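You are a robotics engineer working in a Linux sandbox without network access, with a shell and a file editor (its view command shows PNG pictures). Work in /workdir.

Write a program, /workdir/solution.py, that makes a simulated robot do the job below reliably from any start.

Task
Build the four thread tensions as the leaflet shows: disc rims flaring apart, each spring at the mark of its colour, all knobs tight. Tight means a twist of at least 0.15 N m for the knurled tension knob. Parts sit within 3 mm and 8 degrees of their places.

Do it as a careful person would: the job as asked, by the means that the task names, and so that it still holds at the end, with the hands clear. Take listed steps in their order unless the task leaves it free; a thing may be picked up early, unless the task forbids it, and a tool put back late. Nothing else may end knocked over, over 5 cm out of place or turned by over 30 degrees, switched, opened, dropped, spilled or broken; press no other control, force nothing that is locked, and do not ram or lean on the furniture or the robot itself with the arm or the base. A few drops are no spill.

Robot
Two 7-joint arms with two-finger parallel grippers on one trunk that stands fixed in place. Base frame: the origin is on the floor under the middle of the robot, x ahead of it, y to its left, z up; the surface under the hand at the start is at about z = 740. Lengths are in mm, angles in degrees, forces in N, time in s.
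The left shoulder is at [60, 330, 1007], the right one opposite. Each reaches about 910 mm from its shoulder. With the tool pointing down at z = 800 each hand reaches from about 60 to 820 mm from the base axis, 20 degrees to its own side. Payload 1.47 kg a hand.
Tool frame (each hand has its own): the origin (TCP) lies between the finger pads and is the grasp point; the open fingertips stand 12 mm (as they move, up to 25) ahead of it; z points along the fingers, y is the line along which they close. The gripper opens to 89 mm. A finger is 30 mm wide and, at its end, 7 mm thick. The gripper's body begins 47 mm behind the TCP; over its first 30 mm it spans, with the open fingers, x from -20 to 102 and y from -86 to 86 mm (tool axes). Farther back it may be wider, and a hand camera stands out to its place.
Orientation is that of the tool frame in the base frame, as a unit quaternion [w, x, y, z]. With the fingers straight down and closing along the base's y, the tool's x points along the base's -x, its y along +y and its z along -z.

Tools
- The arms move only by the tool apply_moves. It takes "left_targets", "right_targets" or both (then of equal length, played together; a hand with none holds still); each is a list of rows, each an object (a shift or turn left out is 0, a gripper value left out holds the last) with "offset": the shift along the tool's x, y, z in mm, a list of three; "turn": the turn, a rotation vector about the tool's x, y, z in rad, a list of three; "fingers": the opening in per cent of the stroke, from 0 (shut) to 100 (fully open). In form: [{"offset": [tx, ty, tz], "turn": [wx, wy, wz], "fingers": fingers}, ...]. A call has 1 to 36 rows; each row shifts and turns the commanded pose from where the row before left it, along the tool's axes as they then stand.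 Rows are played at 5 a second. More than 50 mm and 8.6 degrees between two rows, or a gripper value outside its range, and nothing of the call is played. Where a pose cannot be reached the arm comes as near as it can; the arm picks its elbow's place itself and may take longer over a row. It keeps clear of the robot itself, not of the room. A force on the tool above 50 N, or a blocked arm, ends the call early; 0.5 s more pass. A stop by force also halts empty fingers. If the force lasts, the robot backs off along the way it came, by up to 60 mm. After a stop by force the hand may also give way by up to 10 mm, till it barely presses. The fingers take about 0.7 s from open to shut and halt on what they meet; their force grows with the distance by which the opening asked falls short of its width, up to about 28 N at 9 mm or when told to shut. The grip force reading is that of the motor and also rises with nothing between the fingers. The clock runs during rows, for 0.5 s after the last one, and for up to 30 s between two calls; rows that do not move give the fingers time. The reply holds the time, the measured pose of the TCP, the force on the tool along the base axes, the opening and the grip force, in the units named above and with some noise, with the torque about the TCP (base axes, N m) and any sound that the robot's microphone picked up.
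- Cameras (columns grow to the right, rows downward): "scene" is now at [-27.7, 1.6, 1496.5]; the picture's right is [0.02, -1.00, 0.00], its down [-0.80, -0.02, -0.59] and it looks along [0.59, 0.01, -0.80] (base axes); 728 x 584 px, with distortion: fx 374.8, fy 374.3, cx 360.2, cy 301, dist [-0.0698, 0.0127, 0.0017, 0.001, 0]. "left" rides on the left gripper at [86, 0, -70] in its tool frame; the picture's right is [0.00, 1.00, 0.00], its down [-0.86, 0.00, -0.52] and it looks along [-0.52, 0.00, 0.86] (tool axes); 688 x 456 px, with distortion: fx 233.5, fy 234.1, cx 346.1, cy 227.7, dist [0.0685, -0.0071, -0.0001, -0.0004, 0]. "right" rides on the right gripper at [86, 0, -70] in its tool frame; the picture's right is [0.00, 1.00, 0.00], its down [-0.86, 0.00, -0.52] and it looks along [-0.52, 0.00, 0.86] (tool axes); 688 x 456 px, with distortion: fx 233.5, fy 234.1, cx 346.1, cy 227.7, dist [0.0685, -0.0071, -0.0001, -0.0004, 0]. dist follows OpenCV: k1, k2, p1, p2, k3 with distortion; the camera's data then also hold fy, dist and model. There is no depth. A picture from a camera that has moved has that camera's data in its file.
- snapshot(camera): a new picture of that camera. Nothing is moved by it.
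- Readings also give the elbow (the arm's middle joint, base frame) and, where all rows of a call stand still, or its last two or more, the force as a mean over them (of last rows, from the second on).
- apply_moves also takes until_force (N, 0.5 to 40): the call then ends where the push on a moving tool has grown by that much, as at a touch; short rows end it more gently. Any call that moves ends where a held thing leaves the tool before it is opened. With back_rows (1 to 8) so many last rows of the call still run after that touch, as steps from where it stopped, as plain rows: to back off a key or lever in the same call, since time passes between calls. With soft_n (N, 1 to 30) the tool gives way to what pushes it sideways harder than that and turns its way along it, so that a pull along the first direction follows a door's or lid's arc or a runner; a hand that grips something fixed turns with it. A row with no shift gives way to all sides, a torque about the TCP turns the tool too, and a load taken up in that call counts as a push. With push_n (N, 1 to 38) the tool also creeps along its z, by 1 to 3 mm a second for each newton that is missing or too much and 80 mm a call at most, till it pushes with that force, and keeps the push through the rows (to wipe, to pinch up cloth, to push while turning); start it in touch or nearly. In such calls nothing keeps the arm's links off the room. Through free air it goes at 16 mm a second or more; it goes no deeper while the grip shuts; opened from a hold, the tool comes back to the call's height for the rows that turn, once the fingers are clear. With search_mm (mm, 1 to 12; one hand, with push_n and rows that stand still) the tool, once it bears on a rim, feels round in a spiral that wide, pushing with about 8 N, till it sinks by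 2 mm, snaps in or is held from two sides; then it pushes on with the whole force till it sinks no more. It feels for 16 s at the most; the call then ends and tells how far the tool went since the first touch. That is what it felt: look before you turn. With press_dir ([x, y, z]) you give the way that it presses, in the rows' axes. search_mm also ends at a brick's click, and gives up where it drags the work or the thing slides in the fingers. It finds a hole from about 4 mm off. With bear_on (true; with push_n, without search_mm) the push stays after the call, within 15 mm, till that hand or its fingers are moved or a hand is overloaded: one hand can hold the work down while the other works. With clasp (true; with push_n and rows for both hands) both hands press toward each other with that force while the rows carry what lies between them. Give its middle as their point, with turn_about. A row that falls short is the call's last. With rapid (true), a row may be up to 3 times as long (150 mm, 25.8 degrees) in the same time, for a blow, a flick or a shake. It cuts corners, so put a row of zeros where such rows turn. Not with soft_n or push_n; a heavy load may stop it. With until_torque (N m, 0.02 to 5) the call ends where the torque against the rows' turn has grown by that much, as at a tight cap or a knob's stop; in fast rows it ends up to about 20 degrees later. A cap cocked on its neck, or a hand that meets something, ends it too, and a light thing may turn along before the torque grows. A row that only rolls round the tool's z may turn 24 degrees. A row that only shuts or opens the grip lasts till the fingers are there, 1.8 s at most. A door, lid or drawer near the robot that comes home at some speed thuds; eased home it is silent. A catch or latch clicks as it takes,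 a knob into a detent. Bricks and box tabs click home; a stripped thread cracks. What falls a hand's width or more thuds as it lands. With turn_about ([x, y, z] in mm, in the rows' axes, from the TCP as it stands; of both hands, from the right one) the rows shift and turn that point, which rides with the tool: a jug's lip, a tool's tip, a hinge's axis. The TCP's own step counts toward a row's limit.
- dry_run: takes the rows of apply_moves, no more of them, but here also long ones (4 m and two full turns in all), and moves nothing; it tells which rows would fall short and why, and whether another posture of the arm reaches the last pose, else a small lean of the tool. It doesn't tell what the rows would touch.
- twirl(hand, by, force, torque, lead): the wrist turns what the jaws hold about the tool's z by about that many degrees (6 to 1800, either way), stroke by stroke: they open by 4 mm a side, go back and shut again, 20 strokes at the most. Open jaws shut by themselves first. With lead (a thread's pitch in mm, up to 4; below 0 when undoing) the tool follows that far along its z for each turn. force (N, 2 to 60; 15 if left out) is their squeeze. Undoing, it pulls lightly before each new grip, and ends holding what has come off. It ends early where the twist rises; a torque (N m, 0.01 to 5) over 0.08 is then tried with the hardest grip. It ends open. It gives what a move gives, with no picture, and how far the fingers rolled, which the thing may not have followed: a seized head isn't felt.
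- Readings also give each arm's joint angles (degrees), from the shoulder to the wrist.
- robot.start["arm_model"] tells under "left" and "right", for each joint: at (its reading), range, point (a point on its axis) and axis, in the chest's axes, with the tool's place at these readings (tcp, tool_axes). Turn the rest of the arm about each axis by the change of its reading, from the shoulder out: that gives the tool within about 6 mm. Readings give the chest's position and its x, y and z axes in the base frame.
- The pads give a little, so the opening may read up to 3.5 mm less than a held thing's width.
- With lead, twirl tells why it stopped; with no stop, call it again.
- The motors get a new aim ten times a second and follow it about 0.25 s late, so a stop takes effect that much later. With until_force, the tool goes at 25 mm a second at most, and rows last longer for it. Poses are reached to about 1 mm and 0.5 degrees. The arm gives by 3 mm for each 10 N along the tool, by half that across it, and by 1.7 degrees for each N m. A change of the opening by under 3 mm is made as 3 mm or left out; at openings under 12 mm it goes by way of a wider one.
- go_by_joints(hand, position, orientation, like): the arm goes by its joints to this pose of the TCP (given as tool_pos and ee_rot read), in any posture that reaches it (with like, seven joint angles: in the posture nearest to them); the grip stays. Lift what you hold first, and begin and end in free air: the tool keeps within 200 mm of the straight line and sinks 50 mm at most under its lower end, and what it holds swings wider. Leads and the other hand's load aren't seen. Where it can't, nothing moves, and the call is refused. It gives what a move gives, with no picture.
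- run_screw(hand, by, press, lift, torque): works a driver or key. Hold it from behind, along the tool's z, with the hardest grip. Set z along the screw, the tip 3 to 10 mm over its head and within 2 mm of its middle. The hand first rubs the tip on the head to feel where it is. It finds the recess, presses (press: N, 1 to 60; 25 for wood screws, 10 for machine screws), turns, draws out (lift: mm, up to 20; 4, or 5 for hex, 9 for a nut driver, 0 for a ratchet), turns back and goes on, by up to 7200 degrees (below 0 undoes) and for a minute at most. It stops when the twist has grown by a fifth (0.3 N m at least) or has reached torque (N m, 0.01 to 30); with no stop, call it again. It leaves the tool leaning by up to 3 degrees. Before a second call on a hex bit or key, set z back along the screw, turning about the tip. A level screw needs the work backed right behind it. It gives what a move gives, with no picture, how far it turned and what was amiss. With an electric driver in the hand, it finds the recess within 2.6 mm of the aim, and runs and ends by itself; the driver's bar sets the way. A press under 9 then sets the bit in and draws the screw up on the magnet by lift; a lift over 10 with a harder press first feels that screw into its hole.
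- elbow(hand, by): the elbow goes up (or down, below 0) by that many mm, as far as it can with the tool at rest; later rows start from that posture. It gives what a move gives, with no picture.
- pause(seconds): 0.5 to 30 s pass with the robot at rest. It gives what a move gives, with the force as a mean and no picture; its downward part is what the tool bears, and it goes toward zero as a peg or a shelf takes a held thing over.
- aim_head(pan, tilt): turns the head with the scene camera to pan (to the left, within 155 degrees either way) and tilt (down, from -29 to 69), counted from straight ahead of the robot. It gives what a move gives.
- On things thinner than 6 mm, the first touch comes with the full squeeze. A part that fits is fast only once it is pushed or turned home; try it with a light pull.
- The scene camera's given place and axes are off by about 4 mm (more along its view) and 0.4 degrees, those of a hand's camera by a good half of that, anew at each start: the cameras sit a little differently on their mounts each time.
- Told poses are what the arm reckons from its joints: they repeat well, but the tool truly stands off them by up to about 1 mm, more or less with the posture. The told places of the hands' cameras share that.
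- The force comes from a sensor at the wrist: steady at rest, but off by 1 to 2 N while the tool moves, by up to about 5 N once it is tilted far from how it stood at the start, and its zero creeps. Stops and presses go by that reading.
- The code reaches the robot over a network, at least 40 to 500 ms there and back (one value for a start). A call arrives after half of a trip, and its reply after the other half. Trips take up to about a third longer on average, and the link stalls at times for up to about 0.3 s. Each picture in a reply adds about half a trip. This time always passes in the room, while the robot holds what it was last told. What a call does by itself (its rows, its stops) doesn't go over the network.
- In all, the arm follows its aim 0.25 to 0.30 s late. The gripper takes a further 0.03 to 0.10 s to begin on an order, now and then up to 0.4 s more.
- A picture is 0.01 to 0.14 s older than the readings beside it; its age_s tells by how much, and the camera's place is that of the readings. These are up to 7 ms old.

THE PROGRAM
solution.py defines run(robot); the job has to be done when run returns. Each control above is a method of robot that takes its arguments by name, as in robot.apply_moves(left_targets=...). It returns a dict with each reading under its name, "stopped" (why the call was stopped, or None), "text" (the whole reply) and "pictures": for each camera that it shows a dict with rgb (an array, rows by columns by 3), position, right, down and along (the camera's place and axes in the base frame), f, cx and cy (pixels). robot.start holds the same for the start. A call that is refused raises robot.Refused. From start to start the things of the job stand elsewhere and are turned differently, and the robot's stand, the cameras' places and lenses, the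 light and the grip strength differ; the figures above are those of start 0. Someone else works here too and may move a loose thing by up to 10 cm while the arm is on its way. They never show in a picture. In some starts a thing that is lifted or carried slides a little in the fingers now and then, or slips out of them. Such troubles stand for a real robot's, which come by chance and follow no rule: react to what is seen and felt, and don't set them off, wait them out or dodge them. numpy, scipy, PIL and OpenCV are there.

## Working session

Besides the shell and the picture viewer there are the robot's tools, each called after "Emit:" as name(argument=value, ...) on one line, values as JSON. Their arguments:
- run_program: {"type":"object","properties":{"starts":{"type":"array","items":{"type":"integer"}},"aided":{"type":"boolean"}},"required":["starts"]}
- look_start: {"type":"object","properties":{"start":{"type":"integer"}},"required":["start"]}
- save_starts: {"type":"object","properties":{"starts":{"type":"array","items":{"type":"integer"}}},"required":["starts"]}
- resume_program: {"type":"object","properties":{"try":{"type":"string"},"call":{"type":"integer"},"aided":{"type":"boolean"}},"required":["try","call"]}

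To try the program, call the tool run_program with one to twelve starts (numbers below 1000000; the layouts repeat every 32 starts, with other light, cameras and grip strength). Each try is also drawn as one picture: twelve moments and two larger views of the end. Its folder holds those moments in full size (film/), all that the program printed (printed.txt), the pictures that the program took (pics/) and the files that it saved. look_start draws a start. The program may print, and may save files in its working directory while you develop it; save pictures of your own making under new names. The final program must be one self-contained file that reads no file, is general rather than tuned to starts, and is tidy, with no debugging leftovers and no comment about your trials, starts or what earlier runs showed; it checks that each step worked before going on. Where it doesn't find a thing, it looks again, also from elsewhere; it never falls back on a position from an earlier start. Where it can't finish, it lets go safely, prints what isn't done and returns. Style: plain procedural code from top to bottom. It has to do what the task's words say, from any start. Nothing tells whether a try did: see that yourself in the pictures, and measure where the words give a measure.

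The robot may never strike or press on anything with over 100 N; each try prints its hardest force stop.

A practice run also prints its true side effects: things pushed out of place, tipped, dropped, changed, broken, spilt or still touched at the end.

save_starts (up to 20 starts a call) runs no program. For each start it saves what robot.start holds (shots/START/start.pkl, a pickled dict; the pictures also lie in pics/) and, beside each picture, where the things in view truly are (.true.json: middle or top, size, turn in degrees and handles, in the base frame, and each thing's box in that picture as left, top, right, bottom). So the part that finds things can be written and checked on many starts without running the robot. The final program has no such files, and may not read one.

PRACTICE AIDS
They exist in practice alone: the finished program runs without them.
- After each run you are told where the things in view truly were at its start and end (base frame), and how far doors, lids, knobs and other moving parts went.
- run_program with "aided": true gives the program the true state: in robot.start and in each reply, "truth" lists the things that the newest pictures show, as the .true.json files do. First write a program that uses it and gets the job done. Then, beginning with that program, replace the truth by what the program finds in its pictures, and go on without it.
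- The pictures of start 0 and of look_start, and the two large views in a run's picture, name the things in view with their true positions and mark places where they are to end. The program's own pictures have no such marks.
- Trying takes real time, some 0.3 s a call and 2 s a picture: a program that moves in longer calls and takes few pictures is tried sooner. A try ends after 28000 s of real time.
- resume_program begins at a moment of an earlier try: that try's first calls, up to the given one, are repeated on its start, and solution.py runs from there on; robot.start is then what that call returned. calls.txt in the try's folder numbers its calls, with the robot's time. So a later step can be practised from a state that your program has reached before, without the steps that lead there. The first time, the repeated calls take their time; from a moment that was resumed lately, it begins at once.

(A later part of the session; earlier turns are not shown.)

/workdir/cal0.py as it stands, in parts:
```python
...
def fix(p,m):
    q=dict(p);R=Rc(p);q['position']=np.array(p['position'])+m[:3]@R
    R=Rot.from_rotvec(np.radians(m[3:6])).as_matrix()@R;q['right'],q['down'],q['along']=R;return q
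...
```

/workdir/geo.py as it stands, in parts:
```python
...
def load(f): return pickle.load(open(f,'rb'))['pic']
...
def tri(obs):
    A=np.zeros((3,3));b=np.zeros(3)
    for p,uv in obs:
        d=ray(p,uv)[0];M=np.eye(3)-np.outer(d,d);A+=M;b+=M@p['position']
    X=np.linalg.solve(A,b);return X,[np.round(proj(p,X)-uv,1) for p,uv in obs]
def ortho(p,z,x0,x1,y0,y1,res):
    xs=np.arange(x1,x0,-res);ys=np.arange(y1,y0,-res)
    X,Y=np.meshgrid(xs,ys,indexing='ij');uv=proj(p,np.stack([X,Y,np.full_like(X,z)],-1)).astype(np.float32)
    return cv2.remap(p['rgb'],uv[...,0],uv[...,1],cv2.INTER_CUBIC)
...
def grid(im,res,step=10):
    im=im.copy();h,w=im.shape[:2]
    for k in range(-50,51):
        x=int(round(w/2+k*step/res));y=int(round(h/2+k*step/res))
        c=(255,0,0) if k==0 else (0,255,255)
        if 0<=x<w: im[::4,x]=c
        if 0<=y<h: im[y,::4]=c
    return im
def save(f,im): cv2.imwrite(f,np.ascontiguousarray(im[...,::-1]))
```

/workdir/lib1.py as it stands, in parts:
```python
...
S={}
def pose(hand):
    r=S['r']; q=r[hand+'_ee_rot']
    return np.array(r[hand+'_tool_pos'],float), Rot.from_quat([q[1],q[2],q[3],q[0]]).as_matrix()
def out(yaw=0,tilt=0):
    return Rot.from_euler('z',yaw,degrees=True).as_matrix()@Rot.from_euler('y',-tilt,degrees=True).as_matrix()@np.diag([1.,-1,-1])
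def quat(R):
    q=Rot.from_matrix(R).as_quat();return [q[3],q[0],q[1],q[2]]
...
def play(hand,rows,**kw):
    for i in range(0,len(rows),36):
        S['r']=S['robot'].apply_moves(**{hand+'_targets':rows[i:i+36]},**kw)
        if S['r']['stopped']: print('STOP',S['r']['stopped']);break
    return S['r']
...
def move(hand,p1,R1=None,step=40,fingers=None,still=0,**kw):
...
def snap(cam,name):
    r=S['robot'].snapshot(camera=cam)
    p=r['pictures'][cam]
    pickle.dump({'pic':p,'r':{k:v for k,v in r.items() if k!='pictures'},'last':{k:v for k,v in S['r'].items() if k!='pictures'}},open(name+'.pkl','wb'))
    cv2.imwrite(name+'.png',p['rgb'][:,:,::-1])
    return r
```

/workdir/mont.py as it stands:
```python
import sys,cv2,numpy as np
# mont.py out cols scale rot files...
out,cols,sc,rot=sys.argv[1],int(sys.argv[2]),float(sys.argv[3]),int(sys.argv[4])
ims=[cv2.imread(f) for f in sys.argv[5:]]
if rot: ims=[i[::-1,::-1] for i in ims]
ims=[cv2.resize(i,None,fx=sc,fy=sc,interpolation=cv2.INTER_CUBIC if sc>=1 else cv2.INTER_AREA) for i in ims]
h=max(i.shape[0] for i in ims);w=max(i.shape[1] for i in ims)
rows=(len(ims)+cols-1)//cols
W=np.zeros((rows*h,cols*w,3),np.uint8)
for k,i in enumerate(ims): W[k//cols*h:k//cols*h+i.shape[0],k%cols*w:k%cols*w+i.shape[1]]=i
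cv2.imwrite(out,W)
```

View /workdir/v/m0.png

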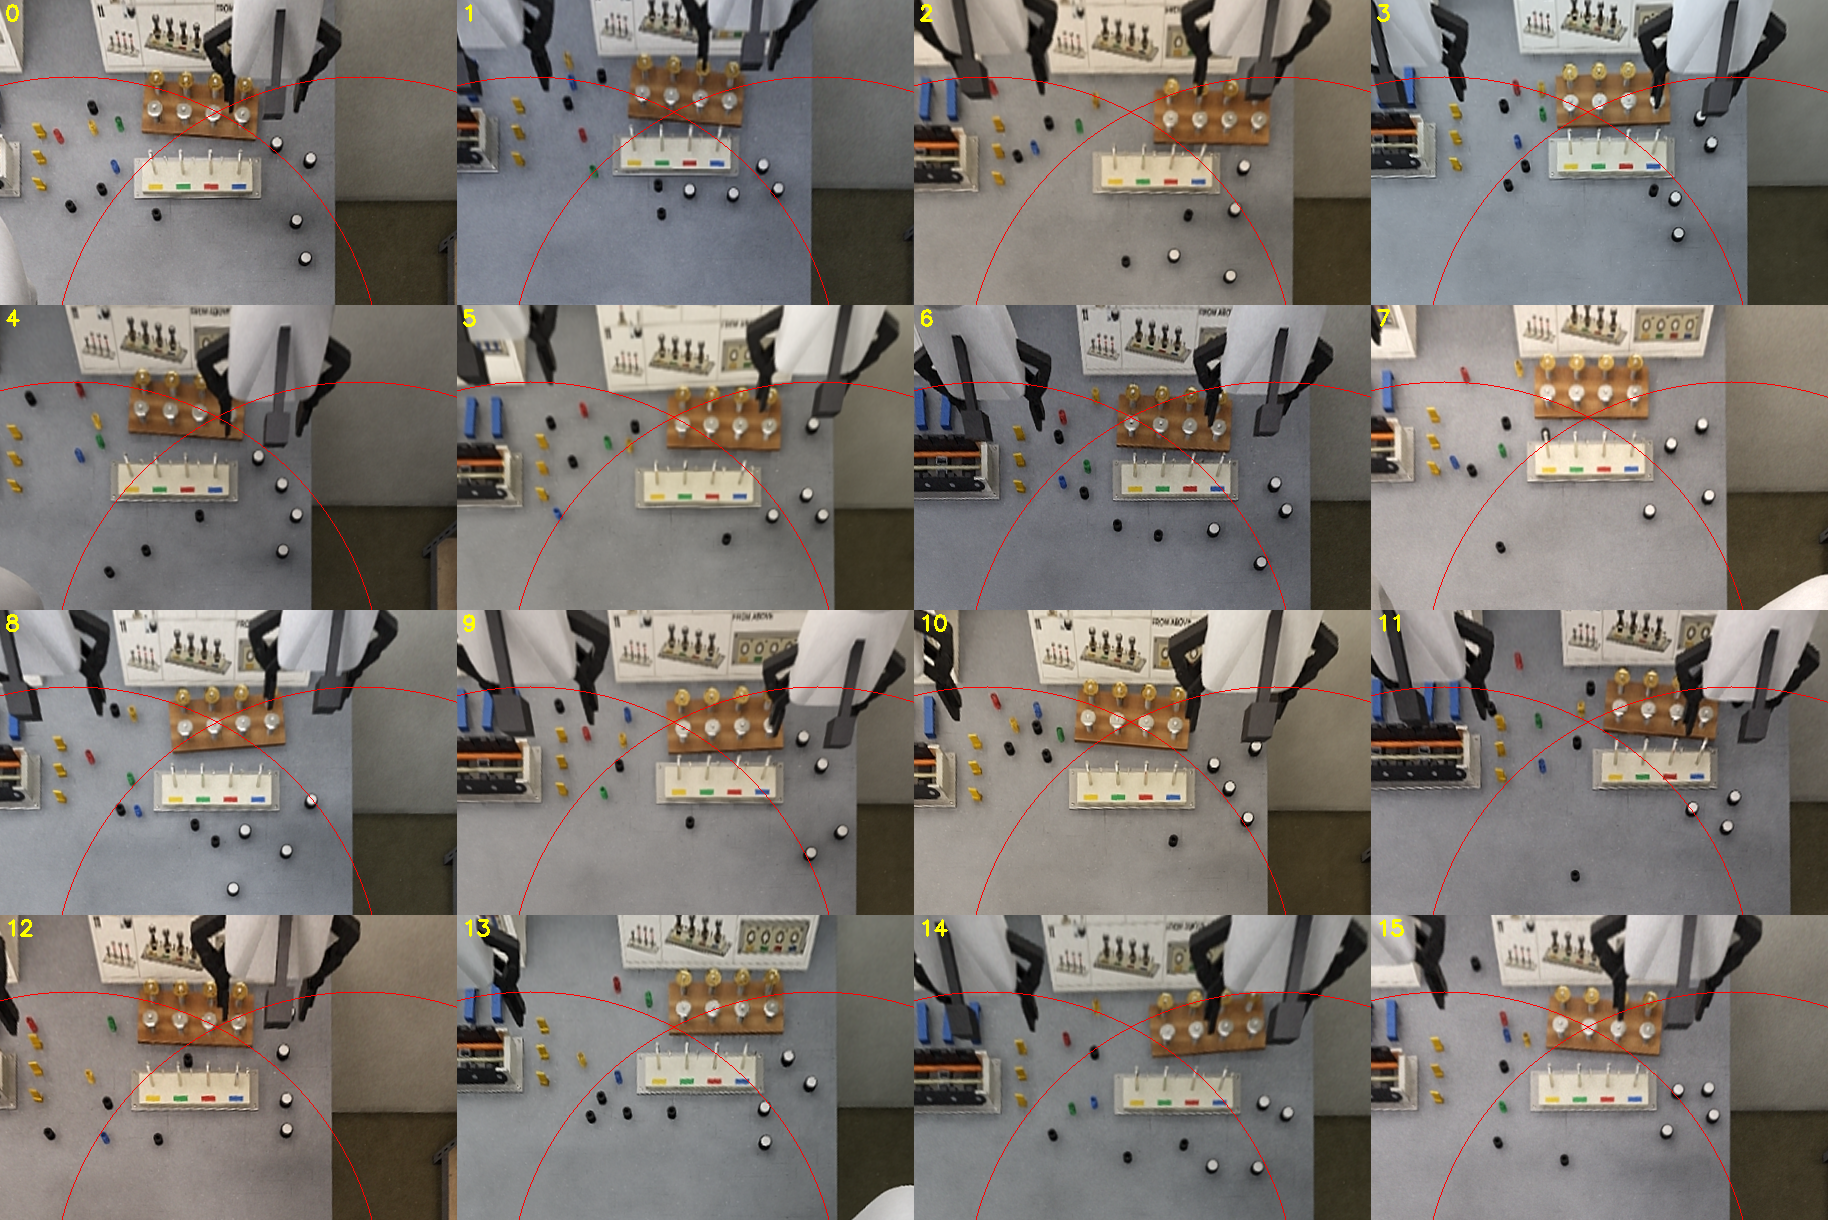

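View /workdir/v/m1.png

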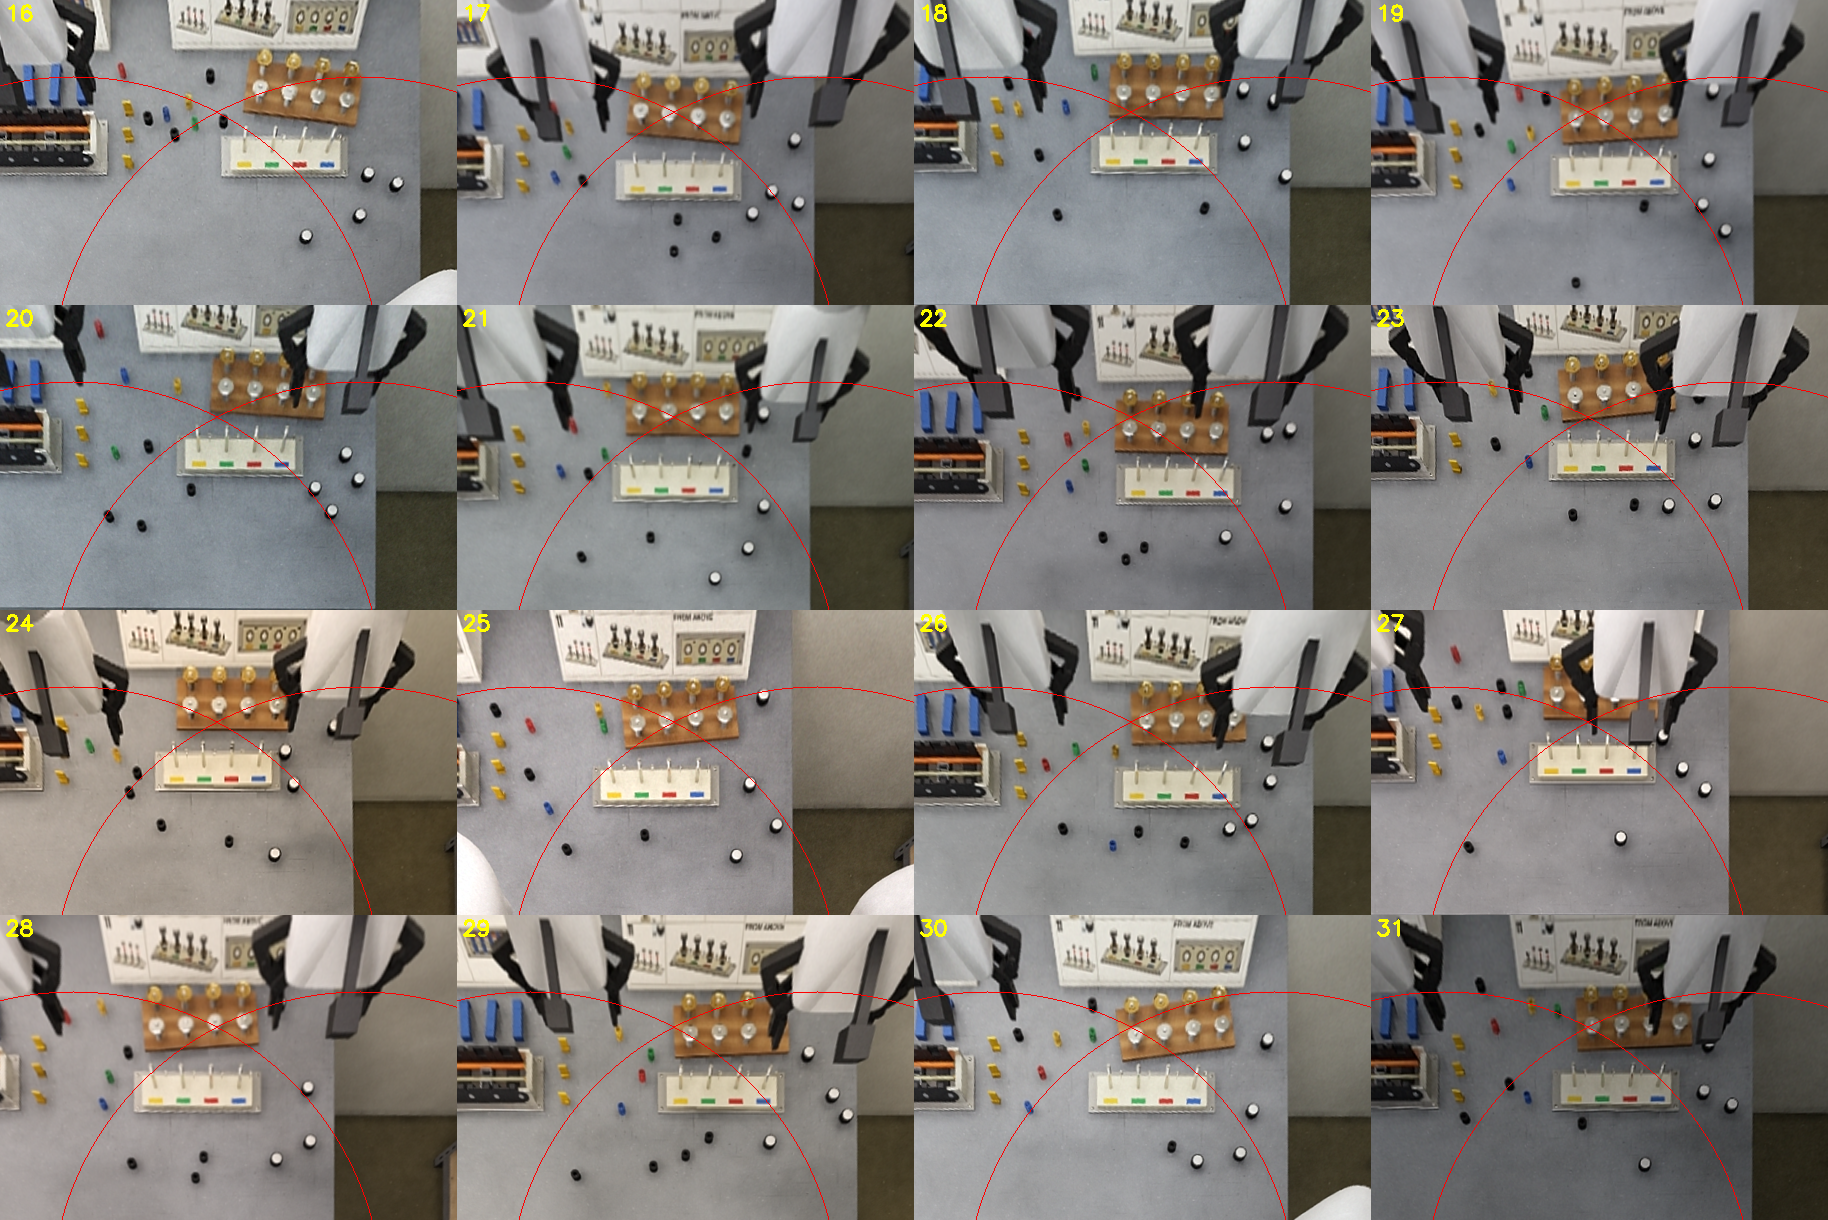

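```bash
cd /workdir; python3 - <<'E'
from cal0 import *
cal=pickle.load(open('cal0.pkl','rb'))
L=lambda n:fix(load(f'runs/004_start0/{n}.pkl'),cal['l' if n[0]=='b' else 'r'][0])
a2,a3,a4,a5,a6=[L(n) for n in 'a2 a3 a4 a5 a6'.split()]
u=lambda x,y,s,oy=0:np.array([687-x/s,455-(y-oy)/s])
print('BL',tri([(a2,u(273,871,2.2)),(a3,u(358,799,2)),(a5,u(161,290,1.2))]))
print('BR',tri([(a2,u(1385,871,2.2)),(a4,u(1142,1716,2,912)),(a5,u(622,289,1.2))]))
print('TR',tri([(a2,u(1238,179,2.2)),(a3,u(1317,101,2))]))
print('7',tri([(a2,u(555,420,2.2)),(a3,u(608,352,2)),(a4,u(314,1256,2,912))]))
print('rackFL',tri([(a5,u(167,474,1.2)),(a6,u(1003-826,294,1.2))]))
print('rackFR',tri([(a5,u(622,515,1.2)),(a6,u(1473-826,322,1.2))]))
print('guide',tri([(L('a7'),u(392,805,1.2,547)),(a6,u(1200-826,470,1.2))]))
b1,b2,b3=L('b1'),L('b2'),L('b3')
print('clip',tri([(b2,u(962-874,812,1.2,701)),(b1,u(229,968,1.2,701)),(b3,u(143,1528,1.2,1402))]))
save('v/m.png',grid(ortho(b1,740,450,850,80,480,.4),.4,20))
E
python3 mont.py v/m2.png 2 1 0 runs/005_start0/s0.png runs/005_start0/film/05*.png
```

```text
BL (array([782.69231736, 252.36355531, 747.23501266]), [array([ 0.9, -0.4]), array([-0.1, -0.3]), array([-0.4,  0.4])])
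BR (array([ 787.91061077, -172.27816134,  740.5273759 ]), [array([-0.3, -0.8]), array([-2.5, -0.2]), array([1.5, 0.5])])
TR (array([ 933.91026898, -166.80309157, 1006.39680592]), [array([0. , 0.6]), array([ 0.1, -0.7])])
7 (array([875.43857897, 165.19007584, 901.65119394]), [array([ 2.4, -0.8]), array([-1.4, -0.7]), array([-1.3,  1.6])])
rackFL (array([646.38051841, 172.43931466, 746.11360842]), [array([-0.1,  0. ]), array([ 0.1, -0. ])])
rackFR (array([626.50595575, -85.48803818, 751.26347621]), [array([0.1, 0. ]), array([-0.1, -0. ])])
guide (array([563.04704595,  51.67102403, 772.71914161]), [array([0.7, 0.1]), array([-1.2, -0. ])])
clip (array([652.20956891, 438.18700217, 745.05085726]), [array([  4.4, -22.1]), array([14.6, -5.1]), array([-24. ,  21.2])])
```

View /workdir/runs/005_start0/film.png

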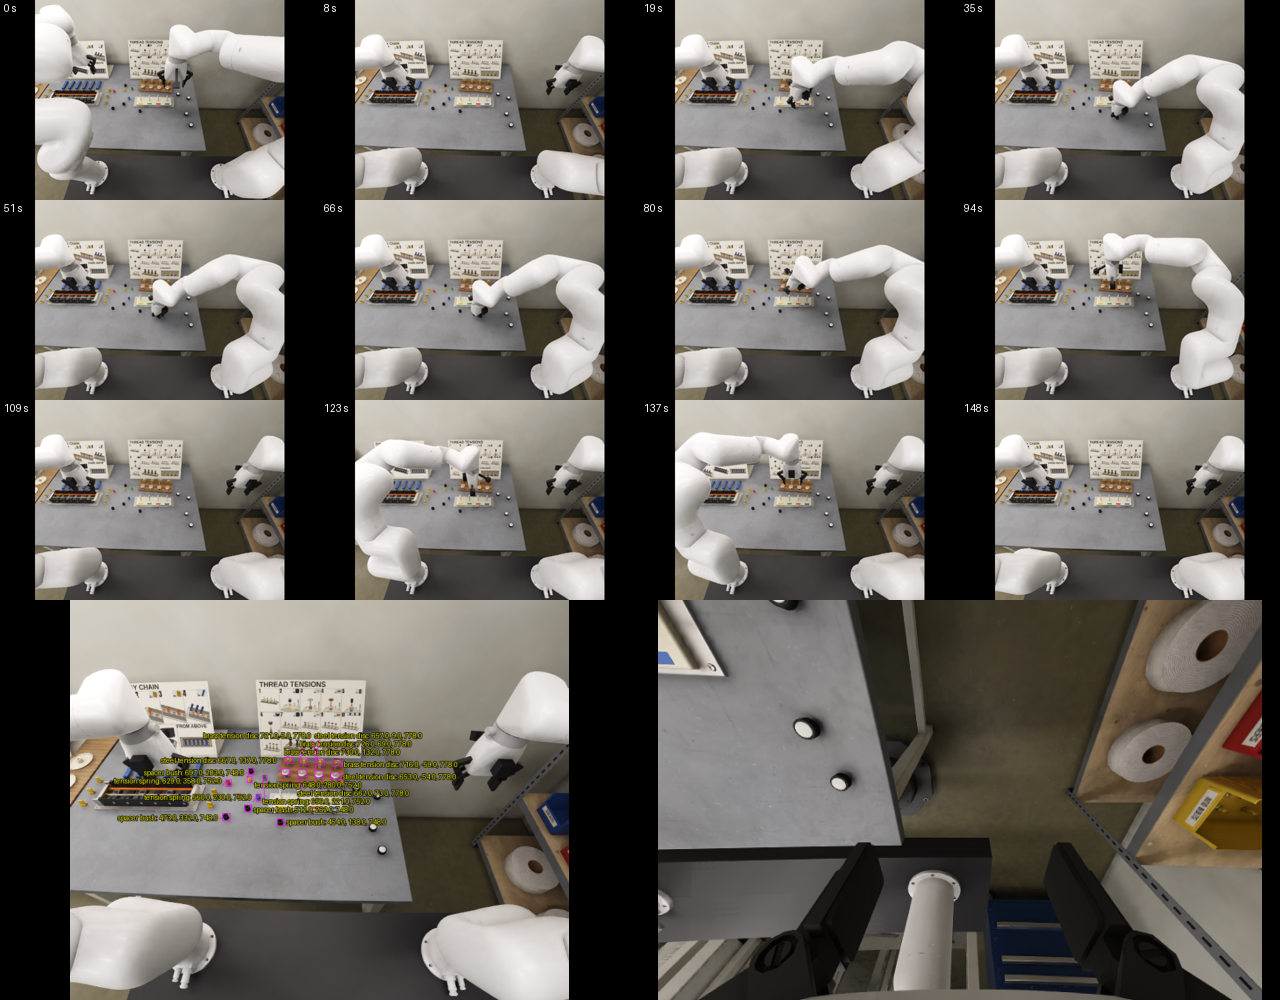

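View /workdir/v/m2.png

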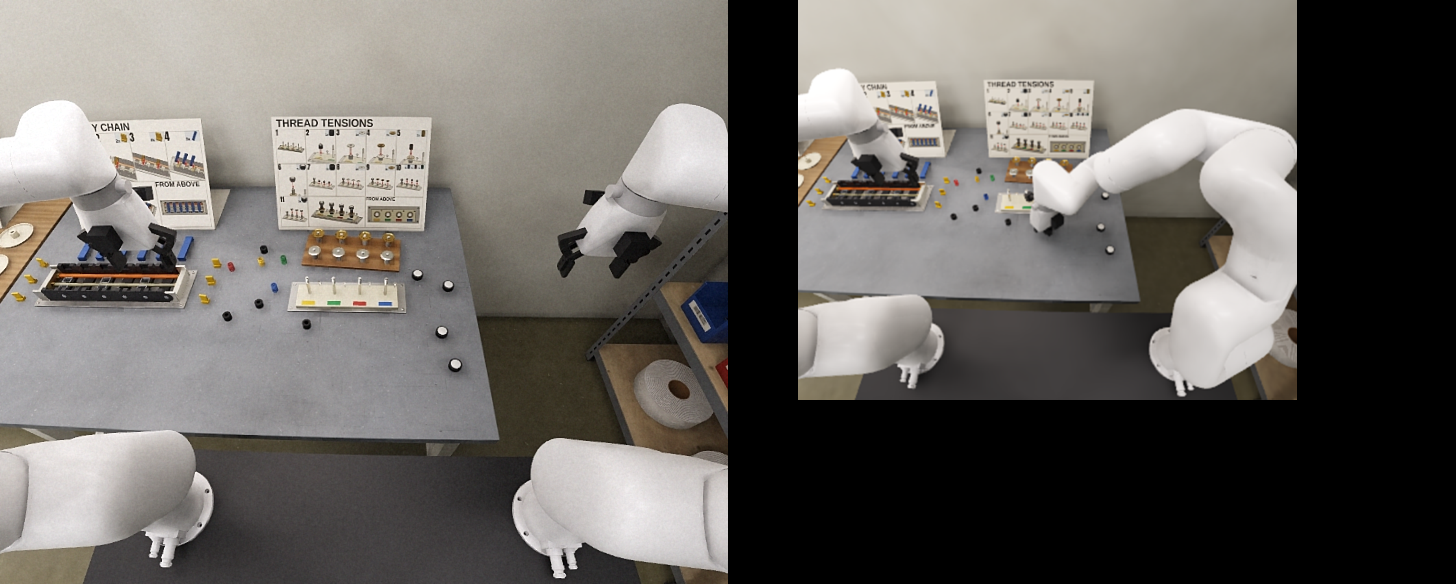

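```bash
cd /workdir; cat lib1.py > solution.py; cat >> solution.py <<'E'
def truth(r,name):
    for t in r.get('truth',[]) if isinstance(r.get('truth'),list) else r.get('truth',{}).get('things',[]):
        if name in t['name'] and abs(t['centre'][0]-541)<12 : print('   T',t['name'],t['centre'],t['tilt'],t['foot_top_z'])
def go(h,p,R,**kw):
    move(h,p,R,**kw)
def fine(h,p,R):
    for i in range(3):
        q,Q=pose(h);e=np.array(p)-q
        if np.linalg.norm(e)<.35:break
        move(h,S[h][0]+e,R)
def run(robot):
    S['robot']=robot; S['r']=robot.start
    for hand,s in (('right',-1),('left',1)):
        P=np.array([400,s*450,1000.]);R=out(0)
        S['r']=robot.go_by_joints(hand=hand,position=P.tolist(),orientation=quat(R),like=[0,0,0,90,0,90,0])
        S[hand]=(P,R)
    h='left';stud=np.array([540.9,135.8,0])
    seat=758
    for name,xy,z0,H,D,grip,tilt in (('bush',(454,136.6),740,16,20,9.5,20),('steel',(667,135.6),776,4,34,2,20),('brass',(730,130.6),776,4,34,2,20),('spring',(648,278.6),740,24,15,14,20)):
        R=out(0,tilt);off=R@np.array([0,0,18.]) if D>30 else R@np.array([-2,0,22.])
        G=np.array([*xy,z0+grip])-off
        op=(D+12)/.888
        go(h,[G[0],G[1],880],R,fingers=op)
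        go(h,G+[0,0,40],R);snap(h,name+'0')
        go(h,G,R,step=15);snap(h,name+'1')
        r=play(h,[{'fingers':(D-9)/.888}]);print(r['left_finger_gap'],r['left_gripper_force'],r['left_ft_force'],r['t'])
        go(h,G+[0,0,30],R,step=10);snap(h,name+'2')
        go(h,[G[0],G[1],880],R)
        A=stud+[0,0,818+5+grip]-off
        go(h,[A[0],A[1],880],R);go(h,A,R,step=20);fine(h,A,R);snap(h,name+'3')
        B=S[h][0]-[0,0,823-seat-(8 if name=='bush' else 3)]
        go(h,B,R,step=5,until_force=4);truth(snap(h,name+'4'),'')
        r=play(h,[{'fingers':(D+8)/.888}]);print(r['text'][-200:])
        go(h,A+[0,0,10],R,step=20);truth(snap(h,name+'5'),'')
        go(h,[A[0],A[1],880],R)
        seat+=H
    go(h,[400,450,1000],out(0))
    h='right';R=out(0);stud=np.array([541.3,137.4,0])
    G=np.array([434.7,-177.5,740+6+25])
    go(h,[G[0],G[1],880],R,fingers=45);go(h,G+[0,0,40],R);snap(h,'knob0');go(h,G,R,step=15)
    r=play(h,[{'fingers':20}]);print(r['right_finger_gap'],r['right_gripper_force'])
    go(h,G+[0,0,30],R,step=10);snap(h,'knob2');go(h,[G[0],G[1],880],R)
    A=stud+[0,0,818+5+31]
    go(h,[A[0],A[1],880],R);go(h,A,R,step=20);fine(h,A,R);snap(h,'knob3')
    go(h,S[h][0]-[0,0,16],R,step=2,until_force=4);snap(h,'knob4')
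    for i in range(4):
        r=robot.twirl(hand=h,by=1440,force=15,torque=.2,lead=1.25);S['r']=r;S[h]=None
        print('\n'.join(l for l in r['text'].split('\n') if not l.startswith(('left','chest','head'))),[k for k in r if not k.startswith(('left','right_'))]);snap(h,f'knob5{i}')
        if 'twist' in r['text']:break
    go(h,pose(h)[0]+[0,0,40],R);truth(snap(h,'end'),'')
E
```

```text
(no output)
```

Emit:
run_program(starts=[0], aided=true)

```text
start 0: the program ran to its end; ended at 289 s after 109 calls; force stops 0; side effects: none; picture: runs/006_start0/film.png
truly, at the start (base frame, mm): spacer bush middle [697.0, 283.0, 748.0], turned 50.0 degrees; steel tension disc middle [667.0, 137.0, 778.0], turned -94.0 degrees; brass tension disc middle [730.0, 132.0, 778.0], turned -94.0 degrees; tension spring middle [648.0, 280.0, 752.0], turned -108.0 degrees; spacer bush middle [512.0, 262.0, 748.0], turned -172.0 degrees; steel tension disc middle [662.0, 73.0, 778.0], turned -94.0 degrees; brass tension disc middle [726.0, 69.0, 778.0], turned -94.0 degrees; tension spring middle [656.0, 221.0, 752.0], turned 151.0 degrees; spacer bush middle [473.0, 332.0, 748.0], turned -17.0 degrees; steel tension disc middle [657.0, 9.0, 778.0], turned -94.0 degrees; brass tension disc middle [721.0, 5.0, 778.0], turned -94.0 degrees; tension spring middle [629.0, 358.0, 752.0], turned 121.0 degrees; spacer bush middle [454.0, 138.0, 748.0], turned -104.0 degrees; steel tension disc middle [653.0, -54.0, 778.0], turned -94.0 degrees; brass tension disc middle [716.0, -59.0, 778.0], turned -94.0 degrees; tension spring middle [560.0, 230.0, 752.0], turned 90.0 degrees
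truly, at the end (base frame, mm): spacer bush middle [697.0, 283.0, 748.0], turned 50.0 degrees; steel tension disc middle [540.0, 139.0, 776.0], turned -105.0 degrees; brass tension disc middle [540.0, 139.0, 780.0], turned -102.0 degrees; tension spring middle [541.0, 139.0, 794.0], turned -87.0 degrees; spacer bush middle [512.0, 262.0, 748.0], turned -172.0 degrees; steel tension disc middle [662.0, 73.0, 778.0], turned -94.0 degrees; brass tension disc middle [726.0, 69.0, 778.0], turned -94.0 degrees; tension spring middle [656.0, 221.0, 752.0], turned 151.0 degrees; spacer bush middle [473.0, 332.0, 748.0], turned -17.0 degrees; steel tension disc middle [657.0, 9.0, 778.0], turned -94.0 degrees; brass tension disc middle [721.0, 5.0, 778.0], turned -94.0 degrees; tension spring middle [629.0, 358.0, 752.0], turned 121.0 degrees; steel tension disc middle [653.0, -54.0, 778.0], turned -94.0 degrees; brass tension disc middle [716.0, -59.0, 778.0], turned -94.0 degrees; tension spring middle [560.0, 230.0, 752.0], turned 90.0 degrees; knurled tension knob middle [540.0, 138.0, 816.0], turned 12.0 degrees
27.2 [29.5, 49.6, 24.7, 65.8, -20.0, 68.4, 53.9]
move right [540.3 136.4 850.9] err [1.  0.9 3. ] [ 0.23 -0.11 -0.34] t 125.4 F [-0.3, 0.2, -0.1] gap 27.2 [29.3, 49.4, 24.7, 66.7, -20.0, 67.7, 53.9]
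STOP stopped in row 6 (right hand): the force on the tool changed by as much as was asked; the commanded pose now lies on the row's line, as far along as the tool got
move right [540.3 136.4 834.9] err [ 0.5  1.1 10.5] [ 0.23 -0.11 -0.23] t 128.2 F [-0.5, 0.6, 0.2] gap 27.2 [29.3, 49.8, 24.5, 67.4, -20.1, 66.6, 54.1]
t: 191.1
right_tool_pos: [540.7, 137.5, 843.0]
right_ee_rot: [0.0, -0.569, 0.822, 0.002]
right_ft_force: [-0.2, 0.0, -0.2]
right_mean force: [-0.26, 0.1, -0.19]
right_wrist_torque: [-0.01, -0.03, 0.0]
right_finger_gap: 41.2
right_gripper_force: 0.1
right_joint angles: [51.6, 48.1, -12.0, 67.7, 10.1, 65.0, 149.8]
right_elbow: [225.1, -138.9, 1165.1]
fingers rolled: 1010.0
strokes: 7 ['stopped', 'text', 't', 'chest position', 'chest axes', 'head pan, tilt', 'fingers rolled', 'strokes', 'truth', 'pictures']
t: 251.4
right_tool_pos: [540.3, 137.5, 840.4]
right_ee_rot: [0.004, -0.494, 0.87, -0.004]
right_ft_force: [-0.1, 0.1, 0.0]
right_mean force: [-0.19, 0.2, -0.08]
right_wrist_torque: [-0.02, 0.0, 0.01]
right_finger_gap: 41.2
right_gripper_force: 0.1
right_joint angles: [55.0, 48.6, -16.9, 68.4, 13.4, 64.6, 158.6]
right_elbow: [217.7, -131.9, 1163.0]
fingers rolled: 910.0
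strokes: 6 ['stopped', 'text', 't', 'chest position', 'chest axes', 'head pan, tilt', 'fingers rolled', 'strokes', 'truth', 'pictures']
t: 285.9
right_tool_pos: [540.2, 137.3, 839.4]
right_ee_rot: [0.001, 0.928, 0.374, 0.006]
right_ft_force: [-0.5, 0.1, -0.3]
right_mean force: [-0.51, 0.14, -0.27]
right_wrist_torque: [-0.02, -0.07, 0.01]
right_finger_gap: 41.2
right_gripper_force: 0.1
right_joint angles: [36.4, 47.7, 12.5, 69.2, -10.7, 63.6, 5.7]
right_elbow: [255.0, -172.0, 1166.1]
fingers rolled: 232.0
strokes: 4
stopped: the twist at the wrist rose to the torque asked for ['stopped', 'text', 't', 'chest position', 'chest axes', 'head pan, tilt', 'fingers rolled', 'strokes', 'truth', 'pictures']
move right [540.2 137.3 879.4] err [-0.6  0.2 -0.4] [ 0.23 -0.23 -0.11] t 288.6 F [-0.4, 0.0, -0.5] gap 41.2 [41.3, 45.4, 4.9, 65.7, -3.8, 68.8, 46.2]
   T steel tension disc [540.0, 139.0, 776.0] 0 [774.0, 778.0]
   T brass tension disc [540.0, 139.0, 780.0] 0 [778.0, 782.0]
   T tension spring [541.0, 139.0, 794.0] 0 [782.0, 806.0]
   T spacer bush [540.0, 138.0, 766.0] 0 [758.0, 774.0]
```

```bash
cd /workdir; R=runs/006_start0; grep -n -E "STOP|^[0-9]|   T|err \[[^]]*[2-9]\.[0-9][^]]*\] " $R/printed.txt | cut -c1-150 | head -50; cat > crop.py <<'E'
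import sys,cv2,numpy as np
# crop.py out cols x0 y0 x1 y1 scale files
out=sys.argv[1];cols,x0,y0,x1,y1=map(int,sys.argv[2:7]);sc=float(sys.argv[7])
ims=[]
for f in sys.argv[8:]:
    i=cv2.resize(cv2.imread(f)[y0:y1,x0:x1],None,fx=sc,fy=sc,interpolation=cv2.INTER_CUBIC)
    cv2.putText(i,f.split('/')[-1][:-4],(3,14),0,.5,(0,255,255),1);ims.append(i)
while len(ims)%cols: ims.append(ims[0]*0)
cv2.imwrite(out,np.vstack([np.hstack(ims[k:k+cols]) for k in range(0,len(ims),cols)]))
E
python3 crop.py v/m.png 5 250 150 440 340 2 $R/{bush,steel,brass,spring}{0,1,2,3,5}.png $R/knob{0,2,3,4}.png $R/end.png
```

```text
4:19.6 22.9 [-0.4, 0.2, 0.4] 17.3
12:STOP stopped in row 3 (left hand): the force on the tool changed by as much as was asked; the commanded pose now lies on the row's line, as far alo
14:   T spacer bush [542.0, 137.0, 825.0] 4 [816.0, 834.0]
21:   T spacer bush [540.0, 138.0, 766.0] 0 [758.0, 774.0]
26:33.6 21.8 [-0.3, 0.2, 0.6] 40.5
34:STOP stopped in row 3 (left hand): the force on the tool changed by as much as was asked; the commanded pose now lies on the row's line, as far alo
35:move left [535.6 135.5 795.6] err [-0.97  0.5  38.94] [-0.11 -0.04 -0.02] t 52.5 F [-0.5, 0.2, 0.2] gap 33.6 [-13.0, 14.0, 35.1, 132.3, -41.9, 22.2
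36:   T steel tension disc [541.0, 138.0, 818.0] 11 [813.0, 824.0]
37:   T spacer bush [540.0, 138.0, 766.0] 0 [758.0, 774.0]
44:   T steel tension disc [540.0, 139.0, 776.0] 0 [774.0, 778.0]
45:   T spacer bush [540.0, 138.0, 766.0] 0 [758.0, 774.0]
50:33.6 22.5 [-0.2, 0.2, 0.5] 64.2
58:STOP stopped in row 4 (left hand): the force on the tool changed by as much as was asked; the commanded pose now lies on the row's line, as far alo
59:move left [533.6 136.8 799.7] err [ 1.33 -0.4  35.64] [-0.11 -0.04 -0.02] t 77.1 F [-0.4, 0.3, 0.3] gap 33.6 [-13.6, 14.1, 35.6, 132.3, -42.0, 22.3
60:   T steel tension disc [540.0, 139.0, 776.0] 0 [774.0, 778.0]
61:   T brass tension disc [541.0, 138.0, 819.0] 19 [811.0, 826.0]
62:   T spacer bush [540.0, 138.0, 766.0] 0 [758.0, 774.0]
69:   T steel tension disc [540.0, 139.0, 776.0] 0 [774.0, 778.0]
70:   T brass tension disc [540.0, 138.0, 780.0] 0 [778.0, 782.0]
71:   T spacer bush [540.0, 138.0, 766.0] 0 [758.0, 774.0]
76:14.8 24.5 [-0.2, 0.2, 0.5] 88.9
84:STOP stopped in row 3 (left hand): the force on the tool changed by as much as was asked; the commanded pose now lies on the row's line, as far alo
86:   T steel tension disc [540.0, 139.0, 776.0] 0 [774.0, 778.0]
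87:   T brass tension disc [540.0, 138.0, 780.0] 0 [778.0, 782.0]
88:   T tension spring [542.0, 139.0, 829.0] 2 [817.0, 841.0]
89:   T spacer bush [540.0, 138.0, 766.0] 0 [758.0, 774.0]
96:   T steel tension disc [540.0, 139.0, 776.0] 0 [774.0, 778.0]
97:   T brass tension disc [540.0, 139.0, 780.0] 0 [778.0, 782.0]
98:   T tension spring [541.0, 139.0, 794.0] 0 [782.0, 806.0]
99:   T spacer bush [540.0, 138.0, 766.0] 0 [758.0, 774.0]
105:27.2 23.0
108:move right [541.3 137.4 880. ] err [1.7 0.4 3.1] [ 0.23 -0.11 -0.34] t 122.2 F [-0.6, 0.2, -0.3] gap 27.2 [29.5, 48.4, 25.2, 63.4, -19.6, 71.8, 53
109:move right [541.3 137.4 854. ] err [1.  1.  3.1] [ 0.23 -0.11 -0.23] t 124.3 F [-0.3, 0.3, -0.2] gap 27.2 [29.5, 49.6, 24.7, 65.8, -20.0, 68.4, 53
111:STOP stopped in row 6 (right hand): the force on the tool changed by as much as was asked; the commanded pose now lies on the row's line, as far a
151:   T steel tension disc [540.0, 139.0, 776.0] 0 [774.0, 778.0]
152:   T brass tension disc [540.0, 139.0, 780.0] 0 [778.0, 782.0]
153:   T tension spring [541.0, 139.0, 794.0] 0 [782.0, 806.0]
154:   T spacer bush [540.0, 138.0, 766.0] 0 [758.0, 774.0]
```

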